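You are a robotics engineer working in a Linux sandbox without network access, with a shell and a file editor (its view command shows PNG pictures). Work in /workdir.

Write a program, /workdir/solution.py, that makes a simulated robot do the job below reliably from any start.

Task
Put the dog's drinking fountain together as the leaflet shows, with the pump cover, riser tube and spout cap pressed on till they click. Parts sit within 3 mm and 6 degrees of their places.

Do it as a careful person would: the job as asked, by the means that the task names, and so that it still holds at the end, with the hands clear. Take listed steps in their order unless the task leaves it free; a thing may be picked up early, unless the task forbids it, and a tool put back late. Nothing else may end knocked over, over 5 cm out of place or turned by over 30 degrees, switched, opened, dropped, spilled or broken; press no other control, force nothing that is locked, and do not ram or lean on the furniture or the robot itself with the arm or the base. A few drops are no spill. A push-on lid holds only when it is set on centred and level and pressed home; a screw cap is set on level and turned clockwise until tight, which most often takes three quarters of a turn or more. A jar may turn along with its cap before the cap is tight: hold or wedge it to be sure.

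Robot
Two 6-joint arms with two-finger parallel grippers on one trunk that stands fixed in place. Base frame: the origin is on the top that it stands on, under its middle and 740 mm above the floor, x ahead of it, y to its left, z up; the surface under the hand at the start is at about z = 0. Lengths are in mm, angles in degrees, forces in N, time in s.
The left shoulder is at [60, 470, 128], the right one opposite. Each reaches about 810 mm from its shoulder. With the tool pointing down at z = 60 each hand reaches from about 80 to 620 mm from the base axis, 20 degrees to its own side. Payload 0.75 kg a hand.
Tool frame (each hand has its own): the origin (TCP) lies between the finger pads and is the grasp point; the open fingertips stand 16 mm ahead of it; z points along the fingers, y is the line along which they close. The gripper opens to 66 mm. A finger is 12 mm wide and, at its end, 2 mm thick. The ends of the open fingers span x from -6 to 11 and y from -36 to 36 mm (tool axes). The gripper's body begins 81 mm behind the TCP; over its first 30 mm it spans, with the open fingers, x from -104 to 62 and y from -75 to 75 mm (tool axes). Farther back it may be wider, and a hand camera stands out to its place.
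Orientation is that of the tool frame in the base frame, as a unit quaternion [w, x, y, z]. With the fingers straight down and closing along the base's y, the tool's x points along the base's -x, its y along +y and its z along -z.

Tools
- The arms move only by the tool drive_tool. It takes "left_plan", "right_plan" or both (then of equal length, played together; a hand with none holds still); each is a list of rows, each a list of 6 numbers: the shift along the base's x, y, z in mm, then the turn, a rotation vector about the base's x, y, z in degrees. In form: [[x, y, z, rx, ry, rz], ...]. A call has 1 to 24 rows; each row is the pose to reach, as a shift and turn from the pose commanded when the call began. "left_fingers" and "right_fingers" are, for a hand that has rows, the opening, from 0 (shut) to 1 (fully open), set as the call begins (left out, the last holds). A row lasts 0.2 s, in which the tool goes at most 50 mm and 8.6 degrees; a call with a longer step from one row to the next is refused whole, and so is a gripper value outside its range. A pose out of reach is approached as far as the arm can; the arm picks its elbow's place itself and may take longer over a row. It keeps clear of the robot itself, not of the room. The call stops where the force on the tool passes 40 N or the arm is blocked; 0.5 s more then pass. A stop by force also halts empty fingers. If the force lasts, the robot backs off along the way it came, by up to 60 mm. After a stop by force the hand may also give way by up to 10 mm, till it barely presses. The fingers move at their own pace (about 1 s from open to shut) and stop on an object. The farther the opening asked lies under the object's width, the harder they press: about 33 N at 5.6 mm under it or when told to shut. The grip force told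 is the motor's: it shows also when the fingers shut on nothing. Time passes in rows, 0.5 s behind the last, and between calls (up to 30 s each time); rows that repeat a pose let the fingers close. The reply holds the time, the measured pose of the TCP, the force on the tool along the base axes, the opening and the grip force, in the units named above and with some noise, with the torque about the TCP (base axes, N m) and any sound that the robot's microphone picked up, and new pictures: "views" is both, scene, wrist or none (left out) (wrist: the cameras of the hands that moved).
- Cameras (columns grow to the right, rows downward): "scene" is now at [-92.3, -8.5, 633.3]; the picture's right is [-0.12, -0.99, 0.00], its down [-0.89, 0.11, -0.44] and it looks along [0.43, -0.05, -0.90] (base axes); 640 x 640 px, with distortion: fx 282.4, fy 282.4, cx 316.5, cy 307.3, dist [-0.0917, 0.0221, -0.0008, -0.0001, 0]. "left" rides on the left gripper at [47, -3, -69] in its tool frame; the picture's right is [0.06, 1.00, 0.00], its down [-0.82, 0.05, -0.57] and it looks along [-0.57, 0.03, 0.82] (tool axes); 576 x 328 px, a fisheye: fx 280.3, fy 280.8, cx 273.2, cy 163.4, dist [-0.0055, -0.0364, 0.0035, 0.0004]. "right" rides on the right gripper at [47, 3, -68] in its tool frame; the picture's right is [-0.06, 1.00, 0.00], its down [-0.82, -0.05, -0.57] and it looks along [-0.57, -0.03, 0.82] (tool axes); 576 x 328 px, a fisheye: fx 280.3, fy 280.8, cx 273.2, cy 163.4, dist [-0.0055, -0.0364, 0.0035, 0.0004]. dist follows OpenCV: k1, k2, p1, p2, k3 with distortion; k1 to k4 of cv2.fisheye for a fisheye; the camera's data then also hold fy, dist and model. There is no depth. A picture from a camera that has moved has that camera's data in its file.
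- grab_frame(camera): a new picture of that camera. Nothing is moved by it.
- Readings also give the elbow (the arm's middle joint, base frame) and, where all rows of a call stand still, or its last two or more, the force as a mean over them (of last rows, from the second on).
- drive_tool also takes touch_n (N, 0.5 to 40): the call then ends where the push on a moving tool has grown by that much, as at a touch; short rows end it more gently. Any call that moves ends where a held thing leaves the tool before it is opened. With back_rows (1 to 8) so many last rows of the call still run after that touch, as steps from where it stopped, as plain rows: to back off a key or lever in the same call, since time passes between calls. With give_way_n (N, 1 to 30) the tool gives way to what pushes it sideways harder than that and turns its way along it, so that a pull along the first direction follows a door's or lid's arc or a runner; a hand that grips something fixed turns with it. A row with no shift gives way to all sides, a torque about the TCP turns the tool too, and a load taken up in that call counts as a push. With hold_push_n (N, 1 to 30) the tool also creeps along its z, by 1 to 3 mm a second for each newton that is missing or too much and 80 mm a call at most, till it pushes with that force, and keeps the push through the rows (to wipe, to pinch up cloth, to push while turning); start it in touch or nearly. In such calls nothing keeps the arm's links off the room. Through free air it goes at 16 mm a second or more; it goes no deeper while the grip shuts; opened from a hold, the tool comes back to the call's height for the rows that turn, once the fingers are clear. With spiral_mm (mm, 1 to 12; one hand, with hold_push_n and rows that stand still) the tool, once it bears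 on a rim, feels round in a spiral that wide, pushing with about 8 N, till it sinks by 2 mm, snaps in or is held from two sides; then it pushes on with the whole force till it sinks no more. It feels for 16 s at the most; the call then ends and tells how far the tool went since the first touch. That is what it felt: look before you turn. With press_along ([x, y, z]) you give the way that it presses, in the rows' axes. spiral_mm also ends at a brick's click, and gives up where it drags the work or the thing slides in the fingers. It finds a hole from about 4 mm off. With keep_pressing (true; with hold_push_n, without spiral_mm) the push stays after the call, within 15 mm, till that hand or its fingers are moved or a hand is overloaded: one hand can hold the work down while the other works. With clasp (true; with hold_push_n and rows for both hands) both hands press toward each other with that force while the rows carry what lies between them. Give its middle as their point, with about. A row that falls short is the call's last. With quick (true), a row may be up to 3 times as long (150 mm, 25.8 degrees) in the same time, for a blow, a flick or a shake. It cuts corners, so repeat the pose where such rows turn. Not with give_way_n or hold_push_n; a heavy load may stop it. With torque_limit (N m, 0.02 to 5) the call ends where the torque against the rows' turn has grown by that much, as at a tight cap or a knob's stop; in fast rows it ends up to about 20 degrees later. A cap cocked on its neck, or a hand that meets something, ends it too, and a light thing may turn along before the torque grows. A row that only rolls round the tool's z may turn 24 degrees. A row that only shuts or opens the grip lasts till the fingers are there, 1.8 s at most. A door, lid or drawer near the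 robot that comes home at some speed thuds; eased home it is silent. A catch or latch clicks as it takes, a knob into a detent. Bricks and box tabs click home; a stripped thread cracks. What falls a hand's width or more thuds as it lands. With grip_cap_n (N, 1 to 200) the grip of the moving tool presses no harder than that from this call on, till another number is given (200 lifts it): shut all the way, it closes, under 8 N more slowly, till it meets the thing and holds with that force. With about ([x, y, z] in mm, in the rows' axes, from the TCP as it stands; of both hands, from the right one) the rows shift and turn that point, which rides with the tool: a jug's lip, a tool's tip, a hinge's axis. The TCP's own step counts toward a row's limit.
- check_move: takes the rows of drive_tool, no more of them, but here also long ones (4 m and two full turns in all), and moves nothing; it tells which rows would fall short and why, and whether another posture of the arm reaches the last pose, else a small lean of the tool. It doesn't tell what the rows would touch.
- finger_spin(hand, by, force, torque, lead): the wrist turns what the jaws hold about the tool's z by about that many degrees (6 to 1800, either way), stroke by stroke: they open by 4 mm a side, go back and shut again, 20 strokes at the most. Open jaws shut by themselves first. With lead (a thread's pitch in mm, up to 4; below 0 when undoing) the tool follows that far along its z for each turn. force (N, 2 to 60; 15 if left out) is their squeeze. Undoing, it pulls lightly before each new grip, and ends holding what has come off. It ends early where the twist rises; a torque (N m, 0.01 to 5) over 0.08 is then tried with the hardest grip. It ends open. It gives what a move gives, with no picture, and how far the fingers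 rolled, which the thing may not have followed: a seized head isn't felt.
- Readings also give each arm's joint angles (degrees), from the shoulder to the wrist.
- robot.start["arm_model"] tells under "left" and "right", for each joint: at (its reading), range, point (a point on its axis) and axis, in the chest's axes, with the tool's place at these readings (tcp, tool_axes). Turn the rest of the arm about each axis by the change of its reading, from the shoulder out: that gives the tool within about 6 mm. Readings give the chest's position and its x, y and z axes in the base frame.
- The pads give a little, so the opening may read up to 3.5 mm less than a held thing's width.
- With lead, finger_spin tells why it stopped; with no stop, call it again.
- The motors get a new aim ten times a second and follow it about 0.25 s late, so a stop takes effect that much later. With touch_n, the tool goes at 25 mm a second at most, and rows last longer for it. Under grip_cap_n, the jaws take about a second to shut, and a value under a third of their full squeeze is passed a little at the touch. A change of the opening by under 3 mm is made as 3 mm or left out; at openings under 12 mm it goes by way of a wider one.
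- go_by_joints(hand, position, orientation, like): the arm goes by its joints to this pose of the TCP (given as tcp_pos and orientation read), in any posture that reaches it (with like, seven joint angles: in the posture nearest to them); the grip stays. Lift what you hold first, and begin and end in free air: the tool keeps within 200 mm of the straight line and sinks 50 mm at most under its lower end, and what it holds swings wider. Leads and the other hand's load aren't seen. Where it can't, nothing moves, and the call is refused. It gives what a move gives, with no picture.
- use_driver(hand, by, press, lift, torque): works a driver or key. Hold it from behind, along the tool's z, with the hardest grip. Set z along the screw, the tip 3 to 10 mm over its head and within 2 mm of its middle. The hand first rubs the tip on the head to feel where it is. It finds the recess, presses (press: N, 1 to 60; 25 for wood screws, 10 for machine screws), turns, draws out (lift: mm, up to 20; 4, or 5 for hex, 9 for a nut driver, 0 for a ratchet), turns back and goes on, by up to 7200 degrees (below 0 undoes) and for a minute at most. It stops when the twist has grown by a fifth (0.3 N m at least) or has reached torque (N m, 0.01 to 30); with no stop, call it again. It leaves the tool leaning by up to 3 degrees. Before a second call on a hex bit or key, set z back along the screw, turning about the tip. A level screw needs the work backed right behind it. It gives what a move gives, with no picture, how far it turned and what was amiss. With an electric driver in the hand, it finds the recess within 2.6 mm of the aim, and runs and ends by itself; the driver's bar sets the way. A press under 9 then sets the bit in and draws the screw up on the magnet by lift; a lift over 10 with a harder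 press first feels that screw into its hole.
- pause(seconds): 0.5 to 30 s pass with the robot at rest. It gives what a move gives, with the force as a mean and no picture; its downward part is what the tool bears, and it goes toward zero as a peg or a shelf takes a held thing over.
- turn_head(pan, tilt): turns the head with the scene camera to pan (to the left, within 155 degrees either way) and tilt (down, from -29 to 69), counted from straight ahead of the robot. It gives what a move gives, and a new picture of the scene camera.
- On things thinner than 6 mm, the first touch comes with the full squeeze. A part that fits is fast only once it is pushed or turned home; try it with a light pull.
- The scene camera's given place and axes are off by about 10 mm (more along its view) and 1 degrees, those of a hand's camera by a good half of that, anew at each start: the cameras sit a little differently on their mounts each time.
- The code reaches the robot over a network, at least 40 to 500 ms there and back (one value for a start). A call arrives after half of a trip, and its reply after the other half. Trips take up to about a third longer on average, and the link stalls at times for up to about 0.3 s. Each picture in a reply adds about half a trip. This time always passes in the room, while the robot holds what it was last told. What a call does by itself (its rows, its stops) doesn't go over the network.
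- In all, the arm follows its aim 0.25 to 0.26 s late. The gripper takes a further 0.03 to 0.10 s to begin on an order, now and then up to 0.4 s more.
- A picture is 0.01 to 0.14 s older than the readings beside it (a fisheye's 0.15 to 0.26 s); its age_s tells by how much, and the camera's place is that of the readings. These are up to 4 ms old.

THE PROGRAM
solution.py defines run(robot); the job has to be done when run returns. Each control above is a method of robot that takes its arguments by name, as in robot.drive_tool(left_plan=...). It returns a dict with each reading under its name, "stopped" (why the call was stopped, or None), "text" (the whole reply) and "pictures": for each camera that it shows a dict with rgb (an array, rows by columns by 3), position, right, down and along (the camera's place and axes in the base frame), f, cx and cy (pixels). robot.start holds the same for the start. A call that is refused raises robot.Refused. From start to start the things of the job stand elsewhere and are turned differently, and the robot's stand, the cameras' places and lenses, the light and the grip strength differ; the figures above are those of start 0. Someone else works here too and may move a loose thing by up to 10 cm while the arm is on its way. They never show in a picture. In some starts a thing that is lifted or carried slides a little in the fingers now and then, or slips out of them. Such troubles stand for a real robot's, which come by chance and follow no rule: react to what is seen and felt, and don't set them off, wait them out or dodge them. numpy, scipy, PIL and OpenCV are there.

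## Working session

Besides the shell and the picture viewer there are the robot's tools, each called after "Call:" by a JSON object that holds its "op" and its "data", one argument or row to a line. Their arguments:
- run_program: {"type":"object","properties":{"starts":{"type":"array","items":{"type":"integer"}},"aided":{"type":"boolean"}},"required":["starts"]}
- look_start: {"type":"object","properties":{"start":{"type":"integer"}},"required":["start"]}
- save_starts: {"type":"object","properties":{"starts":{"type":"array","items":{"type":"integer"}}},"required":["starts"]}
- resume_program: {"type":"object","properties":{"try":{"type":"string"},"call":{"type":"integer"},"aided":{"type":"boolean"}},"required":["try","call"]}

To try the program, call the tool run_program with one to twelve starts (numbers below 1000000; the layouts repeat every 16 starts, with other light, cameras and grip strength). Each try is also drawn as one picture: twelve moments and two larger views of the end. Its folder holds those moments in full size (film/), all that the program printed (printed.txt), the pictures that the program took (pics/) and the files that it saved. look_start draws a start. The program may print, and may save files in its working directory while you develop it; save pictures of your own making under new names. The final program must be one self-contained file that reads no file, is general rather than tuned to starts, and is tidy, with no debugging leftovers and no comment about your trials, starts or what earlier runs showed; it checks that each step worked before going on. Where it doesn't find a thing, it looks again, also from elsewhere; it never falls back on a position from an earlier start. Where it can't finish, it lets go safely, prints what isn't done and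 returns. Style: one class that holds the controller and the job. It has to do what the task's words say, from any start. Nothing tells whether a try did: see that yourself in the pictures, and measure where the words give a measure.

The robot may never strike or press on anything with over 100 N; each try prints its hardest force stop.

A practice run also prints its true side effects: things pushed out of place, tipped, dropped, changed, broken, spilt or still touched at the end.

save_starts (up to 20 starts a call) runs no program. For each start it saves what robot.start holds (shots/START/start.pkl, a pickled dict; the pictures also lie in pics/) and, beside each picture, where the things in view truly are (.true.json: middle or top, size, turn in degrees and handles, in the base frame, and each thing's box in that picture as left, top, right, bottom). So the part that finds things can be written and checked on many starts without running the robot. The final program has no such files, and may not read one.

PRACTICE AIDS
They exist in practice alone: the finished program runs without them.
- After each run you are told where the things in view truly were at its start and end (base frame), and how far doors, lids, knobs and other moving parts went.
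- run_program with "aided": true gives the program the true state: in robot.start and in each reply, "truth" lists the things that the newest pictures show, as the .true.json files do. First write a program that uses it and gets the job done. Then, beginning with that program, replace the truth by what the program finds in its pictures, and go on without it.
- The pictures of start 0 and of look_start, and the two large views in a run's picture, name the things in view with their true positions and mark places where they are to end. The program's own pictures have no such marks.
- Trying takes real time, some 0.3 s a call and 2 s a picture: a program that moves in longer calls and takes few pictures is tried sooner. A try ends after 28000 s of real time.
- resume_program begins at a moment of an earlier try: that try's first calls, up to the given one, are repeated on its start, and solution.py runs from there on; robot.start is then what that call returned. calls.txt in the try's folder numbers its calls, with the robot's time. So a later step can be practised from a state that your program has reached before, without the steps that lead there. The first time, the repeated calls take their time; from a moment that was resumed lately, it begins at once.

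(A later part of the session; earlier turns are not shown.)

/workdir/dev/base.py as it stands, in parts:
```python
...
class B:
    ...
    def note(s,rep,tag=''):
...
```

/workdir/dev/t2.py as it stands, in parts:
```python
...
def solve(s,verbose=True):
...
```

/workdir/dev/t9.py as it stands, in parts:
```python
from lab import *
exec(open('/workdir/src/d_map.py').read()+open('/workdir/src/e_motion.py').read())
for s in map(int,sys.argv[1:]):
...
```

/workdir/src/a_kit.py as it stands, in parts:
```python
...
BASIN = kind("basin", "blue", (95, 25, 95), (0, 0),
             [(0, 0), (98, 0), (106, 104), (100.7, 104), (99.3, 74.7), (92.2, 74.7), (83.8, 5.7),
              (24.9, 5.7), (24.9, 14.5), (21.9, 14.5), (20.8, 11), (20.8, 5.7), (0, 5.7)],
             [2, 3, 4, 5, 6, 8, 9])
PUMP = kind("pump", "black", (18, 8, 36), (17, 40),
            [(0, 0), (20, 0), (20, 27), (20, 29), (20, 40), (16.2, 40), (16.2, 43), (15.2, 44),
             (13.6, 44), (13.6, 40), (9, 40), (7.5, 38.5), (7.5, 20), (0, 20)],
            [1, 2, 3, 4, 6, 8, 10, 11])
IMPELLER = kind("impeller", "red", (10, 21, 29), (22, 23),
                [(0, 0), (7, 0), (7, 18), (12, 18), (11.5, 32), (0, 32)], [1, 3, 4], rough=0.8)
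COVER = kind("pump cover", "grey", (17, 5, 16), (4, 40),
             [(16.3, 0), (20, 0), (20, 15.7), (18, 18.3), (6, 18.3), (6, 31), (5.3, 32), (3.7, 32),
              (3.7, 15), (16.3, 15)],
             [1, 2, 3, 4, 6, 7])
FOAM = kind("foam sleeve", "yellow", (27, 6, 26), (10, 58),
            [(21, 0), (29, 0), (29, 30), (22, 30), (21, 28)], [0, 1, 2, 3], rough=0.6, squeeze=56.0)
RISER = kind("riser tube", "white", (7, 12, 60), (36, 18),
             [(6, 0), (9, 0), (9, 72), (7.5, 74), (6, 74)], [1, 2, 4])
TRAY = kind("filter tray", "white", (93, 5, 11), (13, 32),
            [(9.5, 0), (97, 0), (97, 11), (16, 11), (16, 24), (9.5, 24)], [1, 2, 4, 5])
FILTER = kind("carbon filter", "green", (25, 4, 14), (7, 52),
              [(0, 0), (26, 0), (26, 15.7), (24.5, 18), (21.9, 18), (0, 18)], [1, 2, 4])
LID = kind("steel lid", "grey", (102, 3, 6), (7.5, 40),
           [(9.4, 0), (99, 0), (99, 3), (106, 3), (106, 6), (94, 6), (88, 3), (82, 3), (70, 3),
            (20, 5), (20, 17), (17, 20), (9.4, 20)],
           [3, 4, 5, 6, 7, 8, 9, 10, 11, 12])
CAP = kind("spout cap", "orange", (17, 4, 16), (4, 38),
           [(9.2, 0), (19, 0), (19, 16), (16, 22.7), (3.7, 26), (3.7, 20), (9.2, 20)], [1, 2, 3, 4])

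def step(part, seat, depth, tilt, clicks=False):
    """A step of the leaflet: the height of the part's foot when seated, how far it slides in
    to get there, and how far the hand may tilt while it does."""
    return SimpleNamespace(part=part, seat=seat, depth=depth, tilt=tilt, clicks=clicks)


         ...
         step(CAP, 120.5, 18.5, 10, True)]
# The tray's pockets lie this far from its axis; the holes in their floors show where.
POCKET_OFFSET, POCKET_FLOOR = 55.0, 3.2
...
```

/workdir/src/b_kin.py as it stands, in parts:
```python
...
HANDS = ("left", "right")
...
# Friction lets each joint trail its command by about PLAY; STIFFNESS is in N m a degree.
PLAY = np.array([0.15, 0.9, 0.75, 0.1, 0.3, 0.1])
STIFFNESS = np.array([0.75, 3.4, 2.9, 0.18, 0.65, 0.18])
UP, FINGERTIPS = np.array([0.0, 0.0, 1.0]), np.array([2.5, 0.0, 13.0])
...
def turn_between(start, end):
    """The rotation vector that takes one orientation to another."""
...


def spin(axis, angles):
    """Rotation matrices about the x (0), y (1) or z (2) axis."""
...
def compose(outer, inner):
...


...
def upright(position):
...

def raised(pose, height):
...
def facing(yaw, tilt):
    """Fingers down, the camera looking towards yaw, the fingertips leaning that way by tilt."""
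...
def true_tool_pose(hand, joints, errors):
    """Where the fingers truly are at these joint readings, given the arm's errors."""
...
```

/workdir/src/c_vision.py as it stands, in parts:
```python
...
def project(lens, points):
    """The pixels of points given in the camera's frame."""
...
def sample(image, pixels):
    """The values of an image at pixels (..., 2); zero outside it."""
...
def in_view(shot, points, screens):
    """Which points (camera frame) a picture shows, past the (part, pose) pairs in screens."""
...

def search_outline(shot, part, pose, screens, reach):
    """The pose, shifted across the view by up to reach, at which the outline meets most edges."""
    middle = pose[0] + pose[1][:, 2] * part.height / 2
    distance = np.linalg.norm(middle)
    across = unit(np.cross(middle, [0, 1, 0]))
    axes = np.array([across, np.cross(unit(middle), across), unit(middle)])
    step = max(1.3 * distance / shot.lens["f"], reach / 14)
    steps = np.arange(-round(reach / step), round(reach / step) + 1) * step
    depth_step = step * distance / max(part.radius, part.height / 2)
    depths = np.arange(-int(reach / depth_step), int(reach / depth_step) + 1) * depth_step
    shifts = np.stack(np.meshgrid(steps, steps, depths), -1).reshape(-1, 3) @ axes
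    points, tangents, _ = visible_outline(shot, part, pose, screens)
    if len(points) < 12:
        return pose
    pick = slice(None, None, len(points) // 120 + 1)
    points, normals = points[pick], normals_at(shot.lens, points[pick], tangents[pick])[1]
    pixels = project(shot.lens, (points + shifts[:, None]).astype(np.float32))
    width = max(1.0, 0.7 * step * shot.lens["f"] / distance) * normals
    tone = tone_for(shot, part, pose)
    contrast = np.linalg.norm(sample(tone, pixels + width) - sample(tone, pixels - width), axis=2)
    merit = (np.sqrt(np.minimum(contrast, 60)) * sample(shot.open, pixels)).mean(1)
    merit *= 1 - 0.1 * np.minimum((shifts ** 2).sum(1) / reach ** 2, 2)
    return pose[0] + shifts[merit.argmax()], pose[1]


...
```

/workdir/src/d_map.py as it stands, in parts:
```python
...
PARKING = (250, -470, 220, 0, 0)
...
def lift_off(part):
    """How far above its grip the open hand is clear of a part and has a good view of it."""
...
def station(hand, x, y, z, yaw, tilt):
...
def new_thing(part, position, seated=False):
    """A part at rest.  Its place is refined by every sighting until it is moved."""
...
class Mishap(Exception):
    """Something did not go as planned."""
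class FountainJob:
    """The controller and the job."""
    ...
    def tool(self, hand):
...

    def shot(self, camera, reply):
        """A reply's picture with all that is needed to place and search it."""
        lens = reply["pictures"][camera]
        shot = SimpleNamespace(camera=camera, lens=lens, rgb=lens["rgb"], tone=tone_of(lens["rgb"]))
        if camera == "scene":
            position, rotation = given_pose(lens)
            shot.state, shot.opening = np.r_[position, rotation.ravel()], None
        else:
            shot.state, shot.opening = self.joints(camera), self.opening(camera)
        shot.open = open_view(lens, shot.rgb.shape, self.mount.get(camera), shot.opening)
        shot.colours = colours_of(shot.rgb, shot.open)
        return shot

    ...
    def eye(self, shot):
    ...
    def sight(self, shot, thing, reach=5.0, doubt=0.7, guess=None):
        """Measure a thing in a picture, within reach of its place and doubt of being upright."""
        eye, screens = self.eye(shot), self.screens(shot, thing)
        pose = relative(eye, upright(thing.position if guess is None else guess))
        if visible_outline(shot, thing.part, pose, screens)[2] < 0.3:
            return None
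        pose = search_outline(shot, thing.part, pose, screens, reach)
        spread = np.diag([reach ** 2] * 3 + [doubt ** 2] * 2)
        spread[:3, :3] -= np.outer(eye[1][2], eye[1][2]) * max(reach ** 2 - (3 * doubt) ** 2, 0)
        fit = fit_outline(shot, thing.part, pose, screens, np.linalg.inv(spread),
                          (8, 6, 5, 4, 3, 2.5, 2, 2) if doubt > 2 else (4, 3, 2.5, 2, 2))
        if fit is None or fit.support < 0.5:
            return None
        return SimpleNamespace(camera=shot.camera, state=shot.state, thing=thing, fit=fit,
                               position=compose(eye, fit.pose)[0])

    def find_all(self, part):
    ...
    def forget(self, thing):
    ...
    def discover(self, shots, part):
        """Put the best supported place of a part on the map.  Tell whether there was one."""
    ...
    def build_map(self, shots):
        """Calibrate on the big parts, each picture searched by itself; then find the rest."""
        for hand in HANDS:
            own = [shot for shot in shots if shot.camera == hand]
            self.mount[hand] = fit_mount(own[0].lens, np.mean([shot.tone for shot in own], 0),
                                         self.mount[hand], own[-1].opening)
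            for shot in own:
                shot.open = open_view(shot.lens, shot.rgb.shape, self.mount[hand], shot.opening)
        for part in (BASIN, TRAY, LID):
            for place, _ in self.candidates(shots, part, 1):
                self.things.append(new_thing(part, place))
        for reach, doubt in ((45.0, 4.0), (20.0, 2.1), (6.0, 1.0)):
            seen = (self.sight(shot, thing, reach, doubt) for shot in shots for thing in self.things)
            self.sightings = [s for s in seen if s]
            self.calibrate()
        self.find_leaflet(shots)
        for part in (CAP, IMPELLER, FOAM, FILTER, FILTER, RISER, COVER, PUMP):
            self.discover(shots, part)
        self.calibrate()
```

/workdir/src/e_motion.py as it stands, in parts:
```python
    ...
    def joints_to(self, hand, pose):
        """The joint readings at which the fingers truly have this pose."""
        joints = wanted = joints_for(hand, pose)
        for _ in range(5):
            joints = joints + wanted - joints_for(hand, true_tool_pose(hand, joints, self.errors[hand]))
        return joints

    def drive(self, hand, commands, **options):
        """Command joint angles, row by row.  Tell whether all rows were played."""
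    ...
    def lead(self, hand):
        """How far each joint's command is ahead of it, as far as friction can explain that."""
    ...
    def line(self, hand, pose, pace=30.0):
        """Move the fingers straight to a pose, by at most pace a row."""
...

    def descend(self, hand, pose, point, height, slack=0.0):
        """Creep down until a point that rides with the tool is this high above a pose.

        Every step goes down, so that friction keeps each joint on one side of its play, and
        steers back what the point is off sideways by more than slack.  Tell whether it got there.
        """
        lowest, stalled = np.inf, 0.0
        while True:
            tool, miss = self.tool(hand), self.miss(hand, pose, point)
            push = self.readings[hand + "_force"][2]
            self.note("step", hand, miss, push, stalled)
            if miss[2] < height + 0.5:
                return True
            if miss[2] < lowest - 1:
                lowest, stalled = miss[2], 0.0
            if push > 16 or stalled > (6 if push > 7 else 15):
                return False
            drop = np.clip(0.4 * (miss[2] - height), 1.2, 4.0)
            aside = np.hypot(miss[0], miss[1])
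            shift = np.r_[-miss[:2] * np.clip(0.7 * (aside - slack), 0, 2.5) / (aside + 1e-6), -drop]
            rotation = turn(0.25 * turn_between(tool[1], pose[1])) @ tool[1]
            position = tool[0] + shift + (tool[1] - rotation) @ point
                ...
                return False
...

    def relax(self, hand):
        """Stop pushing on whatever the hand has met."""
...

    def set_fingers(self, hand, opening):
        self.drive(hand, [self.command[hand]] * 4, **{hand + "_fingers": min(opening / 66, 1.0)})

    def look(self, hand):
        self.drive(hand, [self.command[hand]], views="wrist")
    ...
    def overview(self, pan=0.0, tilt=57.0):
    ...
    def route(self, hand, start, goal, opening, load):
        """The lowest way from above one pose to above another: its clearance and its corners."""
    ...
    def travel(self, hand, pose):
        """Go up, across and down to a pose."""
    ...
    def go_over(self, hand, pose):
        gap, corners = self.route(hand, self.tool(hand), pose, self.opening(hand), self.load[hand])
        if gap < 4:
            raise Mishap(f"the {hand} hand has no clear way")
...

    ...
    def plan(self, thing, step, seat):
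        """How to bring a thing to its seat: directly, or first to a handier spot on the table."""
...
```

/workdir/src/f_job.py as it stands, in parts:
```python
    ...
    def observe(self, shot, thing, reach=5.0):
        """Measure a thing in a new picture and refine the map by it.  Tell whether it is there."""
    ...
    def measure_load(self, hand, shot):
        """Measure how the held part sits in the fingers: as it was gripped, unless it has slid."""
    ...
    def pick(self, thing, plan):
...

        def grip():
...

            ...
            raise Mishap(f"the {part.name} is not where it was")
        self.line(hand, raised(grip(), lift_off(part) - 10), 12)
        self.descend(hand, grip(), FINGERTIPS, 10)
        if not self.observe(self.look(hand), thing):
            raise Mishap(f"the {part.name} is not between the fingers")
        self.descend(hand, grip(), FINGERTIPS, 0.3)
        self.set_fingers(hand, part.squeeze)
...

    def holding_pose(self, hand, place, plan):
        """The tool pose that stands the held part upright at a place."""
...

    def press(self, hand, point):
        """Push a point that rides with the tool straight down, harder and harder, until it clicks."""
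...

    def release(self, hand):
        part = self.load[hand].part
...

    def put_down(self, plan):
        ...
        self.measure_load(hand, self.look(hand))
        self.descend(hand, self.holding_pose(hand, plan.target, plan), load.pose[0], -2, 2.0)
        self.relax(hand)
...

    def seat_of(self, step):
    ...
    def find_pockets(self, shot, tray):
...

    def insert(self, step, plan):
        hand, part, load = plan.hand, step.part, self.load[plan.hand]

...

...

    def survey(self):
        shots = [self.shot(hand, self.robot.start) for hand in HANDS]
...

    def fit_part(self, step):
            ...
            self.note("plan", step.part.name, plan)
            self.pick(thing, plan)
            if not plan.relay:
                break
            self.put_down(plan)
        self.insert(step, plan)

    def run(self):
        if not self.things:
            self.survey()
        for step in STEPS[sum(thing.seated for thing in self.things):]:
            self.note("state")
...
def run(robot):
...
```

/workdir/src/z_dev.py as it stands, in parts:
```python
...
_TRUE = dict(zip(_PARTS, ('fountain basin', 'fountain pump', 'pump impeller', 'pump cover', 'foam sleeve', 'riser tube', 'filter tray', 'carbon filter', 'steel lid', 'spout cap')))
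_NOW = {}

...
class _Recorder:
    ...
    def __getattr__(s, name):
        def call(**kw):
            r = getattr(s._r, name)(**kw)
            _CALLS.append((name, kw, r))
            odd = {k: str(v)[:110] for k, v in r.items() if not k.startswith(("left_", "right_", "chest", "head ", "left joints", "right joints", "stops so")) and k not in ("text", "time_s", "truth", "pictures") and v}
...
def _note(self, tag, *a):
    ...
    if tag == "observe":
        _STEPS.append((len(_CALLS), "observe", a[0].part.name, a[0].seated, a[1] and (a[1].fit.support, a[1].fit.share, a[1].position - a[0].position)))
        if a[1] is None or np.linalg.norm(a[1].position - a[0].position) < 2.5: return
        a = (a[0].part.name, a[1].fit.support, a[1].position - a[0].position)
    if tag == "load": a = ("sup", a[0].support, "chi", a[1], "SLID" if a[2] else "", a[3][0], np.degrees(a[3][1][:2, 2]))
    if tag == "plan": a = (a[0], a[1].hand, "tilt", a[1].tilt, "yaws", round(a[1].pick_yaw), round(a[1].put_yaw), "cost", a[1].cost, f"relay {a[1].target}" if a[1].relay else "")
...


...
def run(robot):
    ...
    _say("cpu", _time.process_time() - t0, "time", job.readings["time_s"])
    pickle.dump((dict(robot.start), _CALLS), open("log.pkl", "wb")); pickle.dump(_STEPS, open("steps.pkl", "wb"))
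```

```bash
cd /workdir && python3 - <<'EOF'
e=open('src/e_motion.py').read()
a=e.index('    def descend('); b=e.index('    def relax(')
e=e[:a]+'''    def slopes(self, hand, point):
        """How a point that rides with the tool shifts, and the tool turns, with each joint (6 x 6)."""
        nudged = self.joints(hand) + 0.01 * np.vstack([np.zeros(6), np.eye(6)])
        places, rotations = compose(true_tool_pose(hand, nudged, self.errors[hand]), upright(point))
        return 100 * np.c_[places[1:] - places[0], turn_between(rotations[0], rotations[1:])].T

    def steer(self, hand, point, shift, turning=(0, 0, 0)):
        """The change of command for a small shift; while the shoulder sticks, the others stand in."""
        slopes, others = self.slopes(hand, point), [0, 2, 3, 4, 5]
        change = np.linalg.solve(slopes, np.r_[shift, turning])
        if abs(self.lead(hand)[1] + change[1]) < 0.9 * PLAY[1]:
            slopes[3:] *= 0.5
            change[others] += np.linalg.lstsq(slopes[:, others], slopes[:, 1] * change[1], rcond=None)[0]
        return change

    def nudge(self, hand, pose, point, drop, slack=0.0):
        """Take one step down, steering back what a point is off sideways by more than slack."""
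        miss = self.miss(hand, pose, point)
        aside = np.hypot(miss[0], miss[1])
        shift = np.r_[-miss[:2] * np.clip(0.8 * (aside - slack), 0, 3) / (aside + 1e-6), -drop]
        turning = 0.25 * turn_between(self.tool(hand)[1], pose[1])
        done = self.drive(hand, [self.command[hand] + self.steer(hand, point, shift, turning)])
        self.note("step", hand, self.miss(hand, pose, point), self.push(hand), drop)
        return done

    def descend(self, hand, pose, point, height, slack=0.0):
        """Creep down until a point that rides with the tool is this high above a pose.

        Every step goes down, so that friction keeps each joint on one side of its play.
        Tell whether it got there.
        """
        lowest, stalled = np.inf, 0.0
        while (above := self.miss(hand, pose, point)[2]) > height + 0.8:
            if above < lowest - 1:
                lowest, stalled = above, 0.0
            drop = np.clip(0.65 * (above - height), 1.5, 5.0)
            if self.push(hand) > 15 or stalled > (4 if self.push(hand) > 7.5 else 14):
                return False
            if not self.nudge(hand, pose, point, drop, slack):
                return False
            stalled += drop
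        return True

    def wiggle(self, hand, point):
        """Circle a little, keeping the push, so that a part slides off a chamfer."""
        circle = spin(2, np.arange(0, 450, 45))[:, :, 0] * 2.5
        self.drive(hand, [self.command[hand] + self.steer(hand, point, shift) for shift in circle]
                   + [self.command[hand]])

    def press(self, hand, point):
        """Push a point that rides with the tool straight down, ever harder, until there is a click."""
        joints, start, slopes = self.joints(hand), self.tool(hand), self.slopes(hand, point)
        force, back = 8.0, np.zeros(6)
        while not self.clicked and force < 45:
            done = self.drive(hand, [joints - force * np.degrees(slopes[2]) / 1000 / STIFFNESS + back] * 2)
            miss = self.miss(hand, start, point)
            self.note("press", force, miss, turn_between(start[1], self.tool(hand)[1]))
            if not done or miss[2] < -4.5:
                break
            back -= np.linalg.solve(slopes, np.r_[1.5 * miss[:2], np.zeros(4)])
            force += 4 if self.push(hand) < 28 else 2
        self.relax(hand)

'''+e[b:]
e=e.replace('''    def set_fingers(self, hand, opening):
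        self.drive(hand, [self.command[hand]] * 4, **{hand + "_fingers": min(opening / 66, 1.0)})''','''    def set_fingers(self, hand, opening):
        opening = min(opening, 66.0)
        rows = 2 + int(min(abs(opening - self.opening(hand)), 60) / 20)
        self.drive(hand, [self.command[hand]] * rows, **{hand + "_fingers": opening / 66})''')
open('src/e_motion.py','w').write(e)
d=open('src/d_map.py').read()
d=d.replace('''    def shot(self, camera''','''    def push(self, hand):
        return self.readings[hand + "_force"][2]

    def shot(self, camera''')
d=d.replace('''        if fit is None or fit.support < 0.5:
            return None
''','''        if fit is None or fit.support < 0.5:
            return None
        fit.colour = colour_share(shot, thing.part, fit.pose, screens)
''')
open('src/d_map.py','w').write(d)
c=open('src/c_vision.py').read()
c=c.replace('''def search_outline(''','''def colour_share(shot, part, pose, screens):
    """How much of what a picture shows of a part's core has the part's colour."""
    radius, bottom, top = part.core
    ring = spin(2, np.arange(0, 360, 15))[:, :, 0] * radius
    points = np.vstack([ring * size + height * UP for size in (0.7, 1) for height in (bottom, top)])
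    points = points @ pose[1].T + pose[0]
    points = points[in_view(shot, points, screens)]
    if len(points) < 8:
        return 0.0
    return np.mean(sample(shot.colours[part.colour], project(shot.lens, points)) > 127)


def search_outline(''')
open('src/c_vision.py','w').write(c)
b=open('src/b_kin.py').read()
b=b.replace("PLAY = np.array([0.15, 0.9, 0.75, 0.1, 0.3, 0.1])","PLAY = np.array([0.15, 1.0, 0.75, 0.1, 0.3, 0.1])").replace("[0.75, 3.4, 2.9, 0.18","[0.75, 3.4, 3.3, 0.18")
open('src/b_kin.py','w').write(b)
k=open('src/a_kit.py').read()
a=k.index("def step("); b=k.index("# The tray's pockets")
k=k[:a]+'''def step(part, seat, depth, guided, tilt, pad=None):
    """A step of the leaflet.

    seat: the height of the part's foot in the end.  depth: how far it slides in to get there;
    guided: from how far above it can't miss any more.  tilt: how far the hand may tilt.
    pad: for a part that clicks, the opening and height at which fingertips press on its top.
    """
    return SimpleNamespace(part=part, seat=seat, depth=depth, guided=guided, tilt=tilt, pad=pad)


STEPS = [step(PUMP, 6.7, 9.3, 8, 15), step(IMPELLER, 28.7, 18, 13, 10),
         step(COVER, 46.7, 4, 4, 10, (20, 18.3)), step(FOAM, 16.0, 49, 35, 15),
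         step(RISER, 65.0, 14, 8, 10, (10, 74)), step(TRAY, 75.0, 64, 25, 35),
         step(FILTER, 78.0, 8, 6.5, 15), step(FILTER, 78.0, 8, 6.5, 15), step(LID, 100.3, 39, 15, 20),
         step(CAP, 127.0, 12, 7, 10, (10, 25.5))]
'''+k[b:]
k=k.replace("squeeze=56.0","squeeze=55.5")
open('src/a_kit.py','w').write(k)

f=open('src/f_job.py').read()
a=f.index("    def press("); b=f.index("    def release(")
f=f[:a]+f[b:]
f=f.replace('''        self.line(hand, raised(grip(), lift_off(part) - 10), 12)
        self.descend(hand, grip(), FINGERTIPS, 10)
''','''        self.line(hand, raised(grip(), max(lift_off(part) - 18, 24)), 12)
        self.descend(hand, grip(), FINGERTIPS, 10, 0.5)
''').replace("self.descend(hand, grip(), FINGERTIPS, 0.3)","self.descend(hand, grip(), FINGERTIPS, 0.5, 0.5)")
f=f.replace("load.pose[0], -2, 2.0)","load.pose[0], -0.5, 2.0)")
a=f.index("    def insert("); b=f.index("    def survey(")
f=f[:a]+'''    def slide_in(self, hand, step, pose):
        """Lower the held part into its place.  Tell how far above its seat it stays."""
        foot = self.load[hand].pose[0]
        self.line(hand, raised(pose, step.depth + 18), 10)
        self.note("begin", hand, step)
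        self.descend(hand, pose, foot, step.depth + 3)
        for _ in range(4):
            miss = self.miss(hand, pose, foot)
            if np.hypot(miss[0], miss[1]) < 0.6 or miss[2] < step.depth:
                break
            self.nudge(hand, pose, foot, 0.5)
        self.note("aimed", hand, step)
        self.descend(hand, pose, foot, 0, 0.3)
        for _ in range(2):
            if self.miss(hand, pose, foot)[2] > 3 and self.push(hand) > 7:
                self.note("down", hand, step)
                self.wiggle(hand, foot)
                self.descend(hand, pose, foot, 0, 1.0)
        self.note("down", hand, step)
        return self.miss(hand, pose, foot)[2]

    def press_home(self, step, plan):
        """Press on the top of a part that sits in its place, with the fingertips."""
        hand, (opening, height) = plan.hand, step.pad
        rotation, tips = facing(plan.put_yaw, plan.tilt), FINGERTIPS + [0, 0, 3]
        pose = self.seat_of(step) + height * UP - rotation @ tips, rotation
        self.set_fingers(hand, opening)
        self.line(hand, raised(pose, 20), 10)
        self.descend(hand, pose, tips, 0)
        self.note("tips", self.miss(hand, pose, tips))
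        self.press(hand, tips)
        self.line(hand, raised(pose, 25), 12)
        self.set_fingers(hand, 66)

    def insert(self, step, plan):
        hand, part, load = plan.hand, step.part, self.load[plan.hand]
        self.clicked = False
        for aside in ((0, 0, 0), (-1.5, 0, 0), (1.5, 0, 0), (0, 1.5, 0), (0, -1.5, 0)):
            self.travel(hand, raised(self.holding_pose(hand, self.seat_of(step), plan), step.depth + 30))
            shot = self.look(hand)
            self.measure_load(hand, shot)
            for thing in self.things:
                if thing.seated or thing.part is BASIN:
                    self.observe(shot, thing)
            place = self.seat_of(step) + spin(2, plan.put_yaw) @ aside
            if self.slide_in(hand, step, self.holding_pose(hand, place, plan)) < step.guided:
                break
        else:
            raise Mishap(f"the {part.name} does not go in")
        if step.pad:
            self.press(hand, load.pose[0])
        else:
            self.relax(hand)
        self.note("rests", hand, step)
        thing = new_thing(part, self.seat_of(step), seated=True)
        self.release(hand)
        if step.pad and not self.clicked:
            self.press_home(step, plan)
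        self.things.append(thing)
        shot = self.look(hand)
        self.observe(shot, self.find_all(BASIN)[0])
        self.observe(shot, thing)
        self.note("placed", thing)
        if part is TRAY:
            self.find_pockets(shot, thing)

    def find_again(self, part):
        shots = [self.look(hand) for hand in HANDS if not self.parked[hand]]
        for hand in HANDS:
            if not self.parked[hand]:
                self.go_over(hand, station(hand, *PARKING))
                self.parked[hand] = True
        shots.append(self.overview())
        self.discover(shots, part)

'''+f[b:]
f=f.replace('''            self.pick(thing, plan)
            if not plan.relay''','''            try:
                self.pick(thing, plan)
            except Mishap as mishap:
                self.note("MISHAP", mishap)
                if self.load[plan.hand]:
                    raise
                self.forget(thing)
                self.find_again(step.part)
                continue
            if not plan.relay''').replace("        while True:\n            thing = [t","        for _ in range(5):\n            thing = [t")
f=f.replace('''        for hand in HANDS:
            self.travel(hand, station(hand, *PARKING))
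''','''        for hand in HANDS:
            if not self.parked[hand]:
                self.travel(hand, station(hand, *PARKING))
''')
open('src/f_job.py','w').write(f)
e=open('src/e_motion.py').read()
e=e.replace('''        gap, corners = self.route(hand, self.tool(hand), pose, self.opening(hand), self.load[hand])
''','''        if np.hypot(*(pose[0] - self.tool(hand)[0])[:2]) < 12 and \\
                np.linalg.norm(turn_between(pose[1], self.tool(hand)[1])) < 12:
            self.line(hand, raised(self.tool(hand), pose[0][2] + 8 - self.tool(hand)[0][2]), 15)
            self.line(hand, pose, 10)
            return
        gap, corners = self.route(hand, self.tool(hand), pose, self.opening(hand), self.load[hand])
''')
open('src/e_motion.py','w').write(e)
z=open('src/z_dev.py').read()
z=z.replace("            r = getattr(s._r, name)(**kw)\n","            t0 = _time.time(); r = getattr(s._r, name)(**kw); _WALL.append(_time.time() - t0)\n").replace("_NOW = {}","_NOW, _WALL = {}, []").replace('pickle.dump(_STEPS, open("steps.pkl", "wb"))','pickle.dump(_STEPS, open("steps.pkl", "wb")); pickle.dump(_WALL, open("wall.pkl", "wb"))')
z=z.replace("a[1].position - a[0].position)))","a[1].position - a[0].position, a[1].fit.colour)))")
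z=z.replace("        if a[1] is None or np.linalg.norm(a[1].position - a[0].position) < 2.5: return","        if a[1] is None or np.linalg.norm(a[1].position - a[0].position) < 3.5: return")
z=z.replace('''    if tag == "load": a =''','''    if tag == "load" and a[1] < 6 and not a[2]: return
    if tag == "load": a =''')
open('src/z_dev.py','w').write(z)
EOF
cat > dev/fake.py <<'EOF'
"""Smoke test: play a resume state against a kinematic stand-in with still pictures."""
import sys,os,pickle,numpy as np
os.chdir('/tmp'); sys.path.insert(0,'/workdir'); import solution as S
from scipy.spatial.transform import Rotation
st,C=pickle.load(open('/workdir/runs/012_start8/log.pkl','rb'))
class R:
    class Refused(Exception): pass
    def __init__(s,n):
        s.start=st; s.r=dict(st)
        for c in C[:n]: s.r.update(c[2])
        s.pics={}
        for c in C[:n+12]: s.pics.update(c[2].get('pictures') or {})
    def drive_tool(s,views=None,**k):
        for h in S.HANDS:
            if h+'_plan' in k:
                row=np.array(k[h+'_plan'][-1]); w,x,y,z=s.r[h+'_orientation']
                s.r[h+'_tcp_pos']=list(s.r[h+'_tcp_pos']+row[:3]); x,y,z,w=(Rotation.from_rotvec(row[3:],degrees=True)*Rotation.from_quat([x,y,z,w])).as_quat(); s.r[h+'_orientation']=[w,x,y,z]
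                if h+'_fingers' in k: s.r[h+'_opening']=66*k[h+'_fingers']
                s.r[h+'_force']=[0,0,8]
        return dict(s.r,stopped=None,pictures=s.pics,heard=None)
    def turn_head(s,**k): return dict(s.r,pictures=s.pics)
S._RESUME=('012_start8',30); S.FountainJob.observe=lambda *a:True; S.FountainJob.measure_load=lambda *a:True
S.run(R(30))
EOF
dev/build.sh; rm -f /tmp/mylog.txt; time python3 dev/fake.py; cut -c1-140 /tmp/mylog.txt | sed -n '1,30p;$p'
```

```text
1440 solution.py
[0] state 30
[0] plan pump right tilt 5.0 yaws 85 57 cost 2.97 
[1]   !! drive_tool {'arm_model': "{'left': {'at': [28.26, -6.65, 0.0, 81.33, -0.06, 106.13, 28.09], 'range': [[-175.0, 175.0], [-104.0, 70.
[2]   !! drive_tool {'arm_model': "{'left': {'at': [28.26, -6.65, 0.0, 81.33, -0.06, 106.13, 28.09], 'range': [[-175.0, 175.0], [-104.0, 70.
[3]   !! drive_tool {'arm_model': "{'left': {'at': [28.26, -6.65, 0.0, 81.33, -0.06, 106.13, 28.09], 'range': [[-175.0, 175.0], [-104.0, 70.
[4]   !! drive_tool {'arm_model': "{'left': {'at': [28.26, -6.65, 0.0, 81.33, -0.06, 106.13, 28.09], 'range': [[-175.0, 175.0], [-104.0, 70.
[5]   !! drive_tool {'arm_model': "{'left': {'at': [28.26, -6.65, 0.0, 81.33, -0.06, 106.13, 28.09], 'range': [[-175.0, 175.0], [-104.0, 70.
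[6]   !! drive_tool {'arm_model': "{'left': {'at': [28.26, -6.65, 0.0, 81.33, -0.06, 106.13, 28.09], 'range': [[-175.0, 175.0], [-104.0, 70.
[7]   !! drive_tool {'arm_model': "{'left': {'at': [28.26, -6.65, 0.0, 81.33, -0.06, 106.13, 28.09], 'range': [[-175.0, 175.0], [-104.0, 70.
[8]   !! drive_tool {'arm_model': "{'left': {'at': [28.26, -6.65, 0.0, 81.33, -0.06, 106.13, 28.09], 'range': [[-175.0, 175.0], [-104.0, 70.
[9]   !! drive_tool {'arm_model': "{'left': {'at': [28.26, -6.65, 0.0, 81.33, -0.06, 106.13, 28.09], 'range': [[-175.0, 175.0], [-104.0, 70.
[10]   !! drive_tool {'arm_model': "{'left': {'at': [28.26, -6.65, 0.0, 81.33, -0.06, 106.13, 28.09], 'range': [[-175.0, 175.0], [-104.0, 70
[11]   !! drive_tool {'arm_model': "{'left': {'at': [28.26, -6.65, 0.0, 81.33, -0.06, 106.13, 28.09], 'range': [[-175.0, 175.0], [-104.0, 70
[11] grip [-1.4 -1.2  0.3] 0.0
[12]   !! drive_tool {'arm_model': "{'left': {'at': [28.26, -6.65, 0.0, 81.33, -0.06, 106.13, 28.09], 'range': [[-175.0, 175.0], [-104.0, 70
[13]   !! drive_tool {'arm_model': "{'left': {'at': [28.26, -6.65, 0.0, 81.33, -0.06, 106.13, 28.09], 'range': [[-175.0, 175.0], [-104.0, 70
[14]   !! drive_tool {'arm_model': "{'left': {'at': [28.26, -6.65, 0.0, 81.33, -0.06, 106.13, 28.09], 'range': [[-175.0, 175.0], [-104.0, 70
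[15]   !! drive_tool {'arm_model': "{'left': {'at': [28.26, -6.65, 0.0, 81.33, -0.06, 106.13, 28.09], 'range': [[-175.0, 175.0], [-104.0, 70
[16]   !! drive_tool {'arm_model': "{'left': {'at': [28.26, -6.65, 0.0, 81.33, -0.06, 106.13, 28.09], 'range': [[-175.0, 175.0], [-104.0, 70
[17]   !! drive_tool {'arm_model': "{'left': {'at': [28.26, -6.65, 0.0, 81.33, -0.06, 106.13, 28.09], 'range': [[-175.0, 175.0], [-104.0, 70
[18]   !! drive_tool {'arm_model': "{'left': {'at': [28.26, -6.65, 0.0, 81.33, -0.06, 106.13, 28.09], 'range': [[-175.0, 175.0], [-104.0, 70
[19]   !! drive_tool {'arm_model': "{'left': {'at': [28.26, -6.65, 0.0, 81.33, -0.06, 106.13, 28.09], 'range': [[-175.0, 175.0], [-104.0, 70
[20]   !! drive_tool {'arm_model': "{'left': {'at': [28.26, -6.65, 0.0, 81.33, -0.06, 106.13, 28.09], 'range': [[-175.0, 175.0], [-104.0, 70
[21]   !! drive_tool {'arm_model': "{'left': {'at': [28.26, -6.65, 0.0, 81.33, -0.06, 106.13, 28.09], 'range': [[-175.0, 175.0], [-104.0, 70
[21] aimed [-0.4 -0.6  8.9] true [  -7.  -159.    -6.7    0. ] Fz 8 true-est [  -6.6 -158.3  -20.2]
[22]   !! drive_tool {'arm_model': "{'left': {'at': [28.26, -6.65, 0.0, 81.33, -0.06, 106.13, 28.09], 'range': [[-175.0, 175.0], [-104.0, 70
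[22] down [-0.8 -1.2 -0. ] true [  -7.  -159.    -6.7    0. ] Fz 8
[23]   !! drive_tool {'arm_model': "{'left': {'at': [28.26, -6.65, 0.0, 81.33, -0.06, 106.13, 28.09], 'range': [[-175.0, 175.0], [-104.0, 70
[23] rests [ 1.7 -0.5 -1.1] true [  -7.  -159.    -6.7    0. ] Fz 8
[24]   !! drive_tool {'arm_model': "{'left': {'at': [28.26, -6.65, 0.0, 81.33, -0.06, 106.13, 28.09], 'range': [[-175.0, 175.0], [-104.0, 70
[429] cpu 9.63 time 55.4
real	0m10.241s
user	0m9.986s
sys	0m0.368s
```

```bash
cd /workdir; ls; ls runs; wc -l src/*.py solution.py; cat dev/build.sh
```

```text
dev
pics
runs
shots
solution.py
src
start0
002_start0
003_start0
004_start8
005_start8
006_start9
007_start2
008_start16
008_start17
008_start18
008_start19
008_start20
008_start21
008_start22
008_start23
009_start24
009_start25
009_start26
009_start27
009_start28
009_start29
009_start30
009_start31
010_start8
011_start8
012_start8
    87 src/a_kit.py
   139 src/b_kin.py
   307 src/c_vision.py
   285 src/d_map.py
   305 src/e_motion.py
   227 src/f_job.py
    90 src/z_dev.py
  1440 solution.py
  2880 total
#!/bin/bash
cd /workdir/src; cat [a-f]_*.py > ../solution.py
[ "$1" = final ] || cat z_dev.py $1 >> ../solution.py
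cd ..; python3 -c "import ast;ast.parse(open('solution.py').read())" && wc -l solution.py
```

```bash
cd /workdir; cat src/a_kit.py src/b_kin.py
```

```text
"""Put the dog's drinking fountain together with two arms and their cameras.

Every part is a solid of revolution, so it is found by its colour and measured by
fitting its outline to the edges in a picture.  The same measurements calibrate the
arms, whose readings are off by millimetres and degrees.  Lengths are in mm, angles in
degrees.  A pose is a pair (position, rotation matrix); a part's origin is the middle
of its foot.
"""
from types import SimpleNamespace

import cv2
import numpy as np
from scipy.spatial.transform import Rotation

# ---------------------------------------------------------------------------- the kit


def kind(name, colour, core, grip, profile, creases, rough=0.1, squeeze=0.0):
    """A kind of part.

    core: radius, bottom and top of the cylinder that shows its colour.
    grip: the height of the fingertips on it, and its width there.
    profile: its section as (radius, height) corners; creases: those that show as edges.
    rough: how far its radius may look off.  squeeze: the opening to ask for when gripping it.
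    """
    profile = np.array(profile, float)
    return SimpleNamespace(name=name, colour=colour, core=core, grip_height=grip[0], width=grip[1],
                           profile=profile, creases=creases, rough=rough, squeeze=squeeze,
                           radius=profile[:, 0].max(), height=profile[:, 1].max())


BASIN = kind("basin", "blue", (95, 25, 95), (0, 0),
             [(0, 0), (98, 0), (106, 104), (100.7, 104), (99.3, 74.7), (92.2, 74.7), (83.8, 5.7),
              (24.9, 5.7), (24.9, 14.5), (21.9, 14.5), (20.8, 11), (20.8, 5.7), (0, 5.7)],
             [2, 3, 4, 5, 6, 8, 9])
PUMP = kind("pump", "black", (18, 8, 36), (17, 40),
            [(0, 0), (20, 0), (20, 27), (20, 29), (20, 40), (16.2, 40), (16.2, 43), (15.2, 44),
             (13.6, 44), (13.6, 40), (9, 40), (7.5, 38.5), (7.5, 20), (0, 20)],
            [1, 2, 3, 4, 6, 8, 10, 11])
IMPELLER = kind("impeller", "red", (10, 21, 29), (22, 23),
                [(0, 0), (7, 0), (7, 18), (12, 18), (11.5, 32), (0, 32)], [1, 3, 4], rough=0.8)
COVER = kind("pump cover", "grey", (17, 5, 16), (4, 40),
             [(16.3, 0), (20, 0), (20, 15.7), (18, 18.3), (6, 18.3), (6, 31), (5.3, 32), (3.7, 32),
              (3.7, 15), (16.3, 15)],
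             [1, 2, 3, 4, 6, 7])
FOAM = kind("foam sleeve", "yellow", (27, 6, 26), (10, 58),
            [(21, 0), (29, 0), (29, 30), (22, 30), (21, 28)], [0, 1, 2, 3], rough=0.6, squeeze=55.5)
RISER = kind("riser tube", "white", (7, 12, 60), (36, 18),
             [(6, 0), (9, 0), (9, 72), (7.5, 74), (6, 74)], [1, 2, 4])
TRAY = kind("filter tray", "white", (93, 5, 11), (13, 32),
            [(9.5, 0), (97, 0), (97, 11), (16, 11), (16, 24), (9.5, 24)], [1, 2, 4, 5])
FILTER = kind("carbon filter", "green", (25, 4, 14), (7, 52),
              [(0, 0), (26, 0), (26, 15.7), (24.5, 18), (21.9, 18), (0, 18)], [1, 2, 4])
LID = kind("steel lid", "grey", (102, 3, 6), (7.5, 40),
           [(9.4, 0), (99, 0), (99, 3), (106, 3), (106, 6), (94, 6), (88, 3), (82, 3), (70, 3),
            (20, 5), (20, 17), (17, 20), (9.4, 20)],
           [3, 4, 5, 6, 7, 8, 9, 10, 11, 12])
CAP = kind("spout cap", "orange", (17, 4, 16), (4, 38),
           [(9.2, 0), (19, 0), (19, 16), (16, 22.7), (3.7, 26), (3.7, 20), (9.2, 20)], [1, 2, 3, 4])


def step(part, seat, depth, guided, tilt, pad=None):
    """A step of the leaflet.

    seat: the height of the part's foot in the end.  depth: how far it slides in to get there;
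    guided: from how far above it can't miss any more.  tilt: how far the hand may tilt.
    pad: for a part that clicks, the opening and height at which fingertips press on its top.
    """
    return SimpleNamespace(part=part, seat=seat, depth=depth, guided=guided, tilt=tilt, pad=pad)


STEPS = [step(PUMP, 6.7, 9.3, 8, 15), step(IMPELLER, 28.7, 18, 13, 10),
         step(COVER, 46.7, 4, 4, 10, (20, 18.3)), step(FOAM, 16.0, 49, 35, 15),
         step(RISER, 65.0, 14, 8, 10, (10, 74)), step(TRAY, 75.0, 64, 25, 35),
         step(FILTER, 78.0, 8, 6.5, 15), step(FILTER, 78.0, 8, 6.5, 15), step(LID, 100.3, 39, 15, 20),
         step(CAP, 127.0, 12, 7, 10, (10, 25.5))]
# The tray's pockets lie this far from its axis; the holes in their floors show where.
POCKET_OFFSET, POCKET_FLOOR = 55.0, 3.2
POCKET_HOLES = np.array([(radius * np.cos(a), radius * np.sin(a), 0) for radius, count in ((8, 6), (16.8, 12))
                         for a in np.arange(count) * 2 * np.pi / count])
# The leaflet is a board that leans back from its front edge.
LEAFLET_WIDTH, LEAFLET_DEPTH, LEAFLET_HEIGHT, LEAFLET_LEAN = 420.0, 193.0, 265.0, 33.0
# The robot's own head pole and arm bases as columns: x, y, radius, top.
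COLUMNS = np.array([(0, 0, 52, 55), (0, 0, 38, 120), (0, 0, 30, 700),
                    (60, 470, 105, 25), (60, 470, 75, 170), (-40, 470, 70, 80),
                    (60, -470, 105, 25), (60, -470, 75, 170), (-40, -470, 70, 80)])

# ------------------------------------------------------------------- poses and the arms

HANDS = ("left", "right")
SHOULDER = {"left": np.array([60.0, 470.0, 128.0]), "right": np.array([60.0, -470.0, 128.0])}
UPPER_ARM, FOREARM, HAND, ELBOW_KINK = 305.9, 300.0, 200.0, 11.3
JOINT_RANGE = np.array([(-160, -98, 34, -100, 12, -166), (160, 66, 170, 100, 122, 166)])
# Friction lets each joint trail its command by about PLAY; STIFFNESS is in N m a degree.
PLAY = np.array([0.15, 1.0, 0.75, 0.1, 0.3, 0.1])
STIFFNESS = np.array([0.75, 3.4, 3.3, 0.18, 0.65, 0.18])
UP, FINGERTIPS = np.array([0.0, 0.0, 1.0]), np.array([2.5, 0.0, 13.0])
# Spread of an arm's errors: joint zeros, sag under gravity, base shift and lean, tool offset.
ARM_SPREAD = np.array([2.5] * 6 + [1.0] * 3 + [8.0] * 3 + [0.5] * 2 + [1.5] * 3 + [0.5] * 3)
HEAD_SPREAD = np.array([1e-3] * 14 + [10.0, 10.0, 20.0] + [1.2] * 3)


def turn(vector):
    """The matrix of a rotation vector."""
    return Rotation.from_rotvec(vector, degrees=True).as_matrix()


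def turn_between(start, end):
    """The rotation vector that takes one orientation to another."""
    return Rotation.from_matrix(end @ start.T).as_rotvec(degrees=True)


def spin(axis, angles):
    """Rotation matrices about the x (0), y (1) or z (2) axis."""
    angles = np.radians(angles)
    i, j = (axis + 1) % 3, (axis + 2) % 3
    out = np.zeros(np.shape(angles) + (3, 3))
    out[..., axis, axis] = 1
    out[..., i, i] = out[..., j, j] = np.cos(angles)
    out[..., j, i] = np.sin(angles)
    out[..., i, j] = -np.sin(angles)
    return out


def unit(vectors):
    return vectors / (np.linalg.norm(vectors, axis=-1, keepdims=True) + 1e-12)


def compose(outer, inner):
    return outer[0] + outer[1] @ inner[0], outer[1] @ inner[1]


def relative(frame, pose):
    return frame[1].T @ (pose[0] - frame[0]), frame[1].T @ pose[1]


def upright(position):
    return np.array(position, float), np.eye(3)


def raised(pose, height):
    return pose[0] + height * UP, pose[1]


def lean(pose):
    """The angle between a pose's z axis and the vertical."""
    return np.degrees(np.arccos(np.clip(pose[1][2, 2], -1, 1)))


def facing(yaw, tilt):
    """Fingers down, the camera looking towards yaw, the fingertips leaning that way by tilt."""
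    return spin(2, yaw) @ spin(1, np.negative(tilt)) @ np.diag([-1.0, 1.0, -1.0])


def bearing(hand, position):
    offset = position - SHOULDER[hand]
    return np.degrees(np.arctan2(offset[..., 1], offset[..., 0]))


def joints_for(hand, pose):
    """The joint angles (..., 6) that give tool poses, with the arm stretched if too far."""
    position, rotation = pose
    x, y, z = np.moveaxis(position - HAND * rotation[..., 2] - SHOULDER[hand], -1, 0)
    cosine = (x * x + y * y + z * z - UPPER_ARM ** 2 - FOREARM ** 2) / (2 * UPPER_ARM * FOREARM)
    bend = np.arccos(np.clip(cosine, -1, 1))
    rise = (np.arctan2(z, np.hypot(x, y))
            + np.arctan2(FOREARM * np.sin(bend), UPPER_ARM + FOREARM * np.cos(bend)))
    waist, bend, rise = np.degrees([np.arctan2(y, x), bend, rise])
    rest = (spin(2, waist) @ spin(1, bend - rise)).swapaxes(-1, -2) @ (rotation[..., ::-1] * [1, 1, -1])
    wrist = np.degrees([np.arctan2(rest[..., 1, 0], -rest[..., 2, 0]),
                        np.arccos(np.clip(rest[..., 0, 0], -1, 1)),
                        np.arctan2(rest[..., 0, 1], rest[..., 0, 2])])
    return np.stack([waist, 90 - rise - ELBOW_KINK, bend + ELBOW_KINK, *wrist], -1)


def within_range(joints):
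    return ((joints > JOINT_RANGE[0]) & (joints < JOINT_RANGE[1])).all(-1)


def tool_pose(hand, joints):
    """The tool poses that joint angles (..., 6) give."""
    frame = spin(2, joints[..., 0]) @ spin(1, joints[..., 1] + ELBOW_KINK - 90)
    position = SHOULDER[hand] + UPPER_ARM * frame[..., 0]
    frame = frame @ spin(1, joints[..., 2] - ELBOW_KINK)
    position = position + FOREARM * frame[..., 0]
    frame = frame @ spin(0, joints[..., 3]) @ spin(1, joints[..., 4]) @ spin(0, joints[..., 5])
    return position + HAND * frame[..., 0], frame[..., ::-1] * [-1, 1, 1]


def true_tool_pose(hand, joints, errors):
    """Where the fingers truly are at these joint readings, given the arm's errors."""
    upper = joints[..., 1] + ELBOW_KINK - 90
    fore = joints[..., 1] + joints[..., 2] - 90
    upper, fore, tool = np.cos(np.radians([upper, fore, fore + joints[..., 4]]))
    joints = joints + errors[:6]
    joints[..., 1] += errors[6] * (0.6 * upper + 0.35 * fore + 0.08 * tool)
    joints[..., 2] += errors[7] * (0.8 * fore + 0.2 * tool)
    joints[..., 4] += errors[8] * tool
    position, rotation = tool_pose(hand, joints)
    foot, stand = SHOULDER[hand] * [1, 1, 0], spin(0, errors[12]) @ spin(1, errors[13])
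    pose = (position - foot) @ stand.T + foot + errors[9:12], stand @ rotation
    return compose(pose, (errors[14:17], turn(errors[17:])))


def hand_points(opening):
    """Points on the gripper's side that faces the table, in the tool frame."""
    points = [(x, y, -81) for x in (-30, 0, 35) for y in np.linspace(-75, 75, 9)]
    points += [(x, y, z) for x in (-55, -80, -104) for y in (-30, 0, 30) for z in (-81, -130)]
    points += [(x, y, -60) for x in (45, 62) for y in (-22, 0, 22)]
    points += [(x, y, -115) for x in (-30, 35) for y in (-75, 75)] + [(62, 0, -110)]
    points += [(45 * np.cos(a), 45 * np.sin(a), z) for a in np.arange(8) * np.pi / 4
               for z in (-160, -225)]
    for tip, root in ((FINGER[1], FINGER[0]), (FINGER[3] + [0, 3, 0], FINGER[4] + [0, 12, 0])):
        edge = tip + np.outer(np.linspace(0, 1.5, 7), root - tip) + [0, opening / 2, 0]
        points += [*edge, *(edge * [1, -1, 1])]
    return np.array(points, float)


def grip_pose(part, place, yaw, tilt):
    """The tool poses that hold an upright part at this place."""
    rotation = facing(yaw, tilt)
    slant = np.radians(tilt)
    height = part.grip_height + 3 * np.cos(slant) + 4.7 * np.abs(np.sin(slant))
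    return place + np.multiply.outer(height, UP) - rotation @ FINGERTIPS, rotation
```

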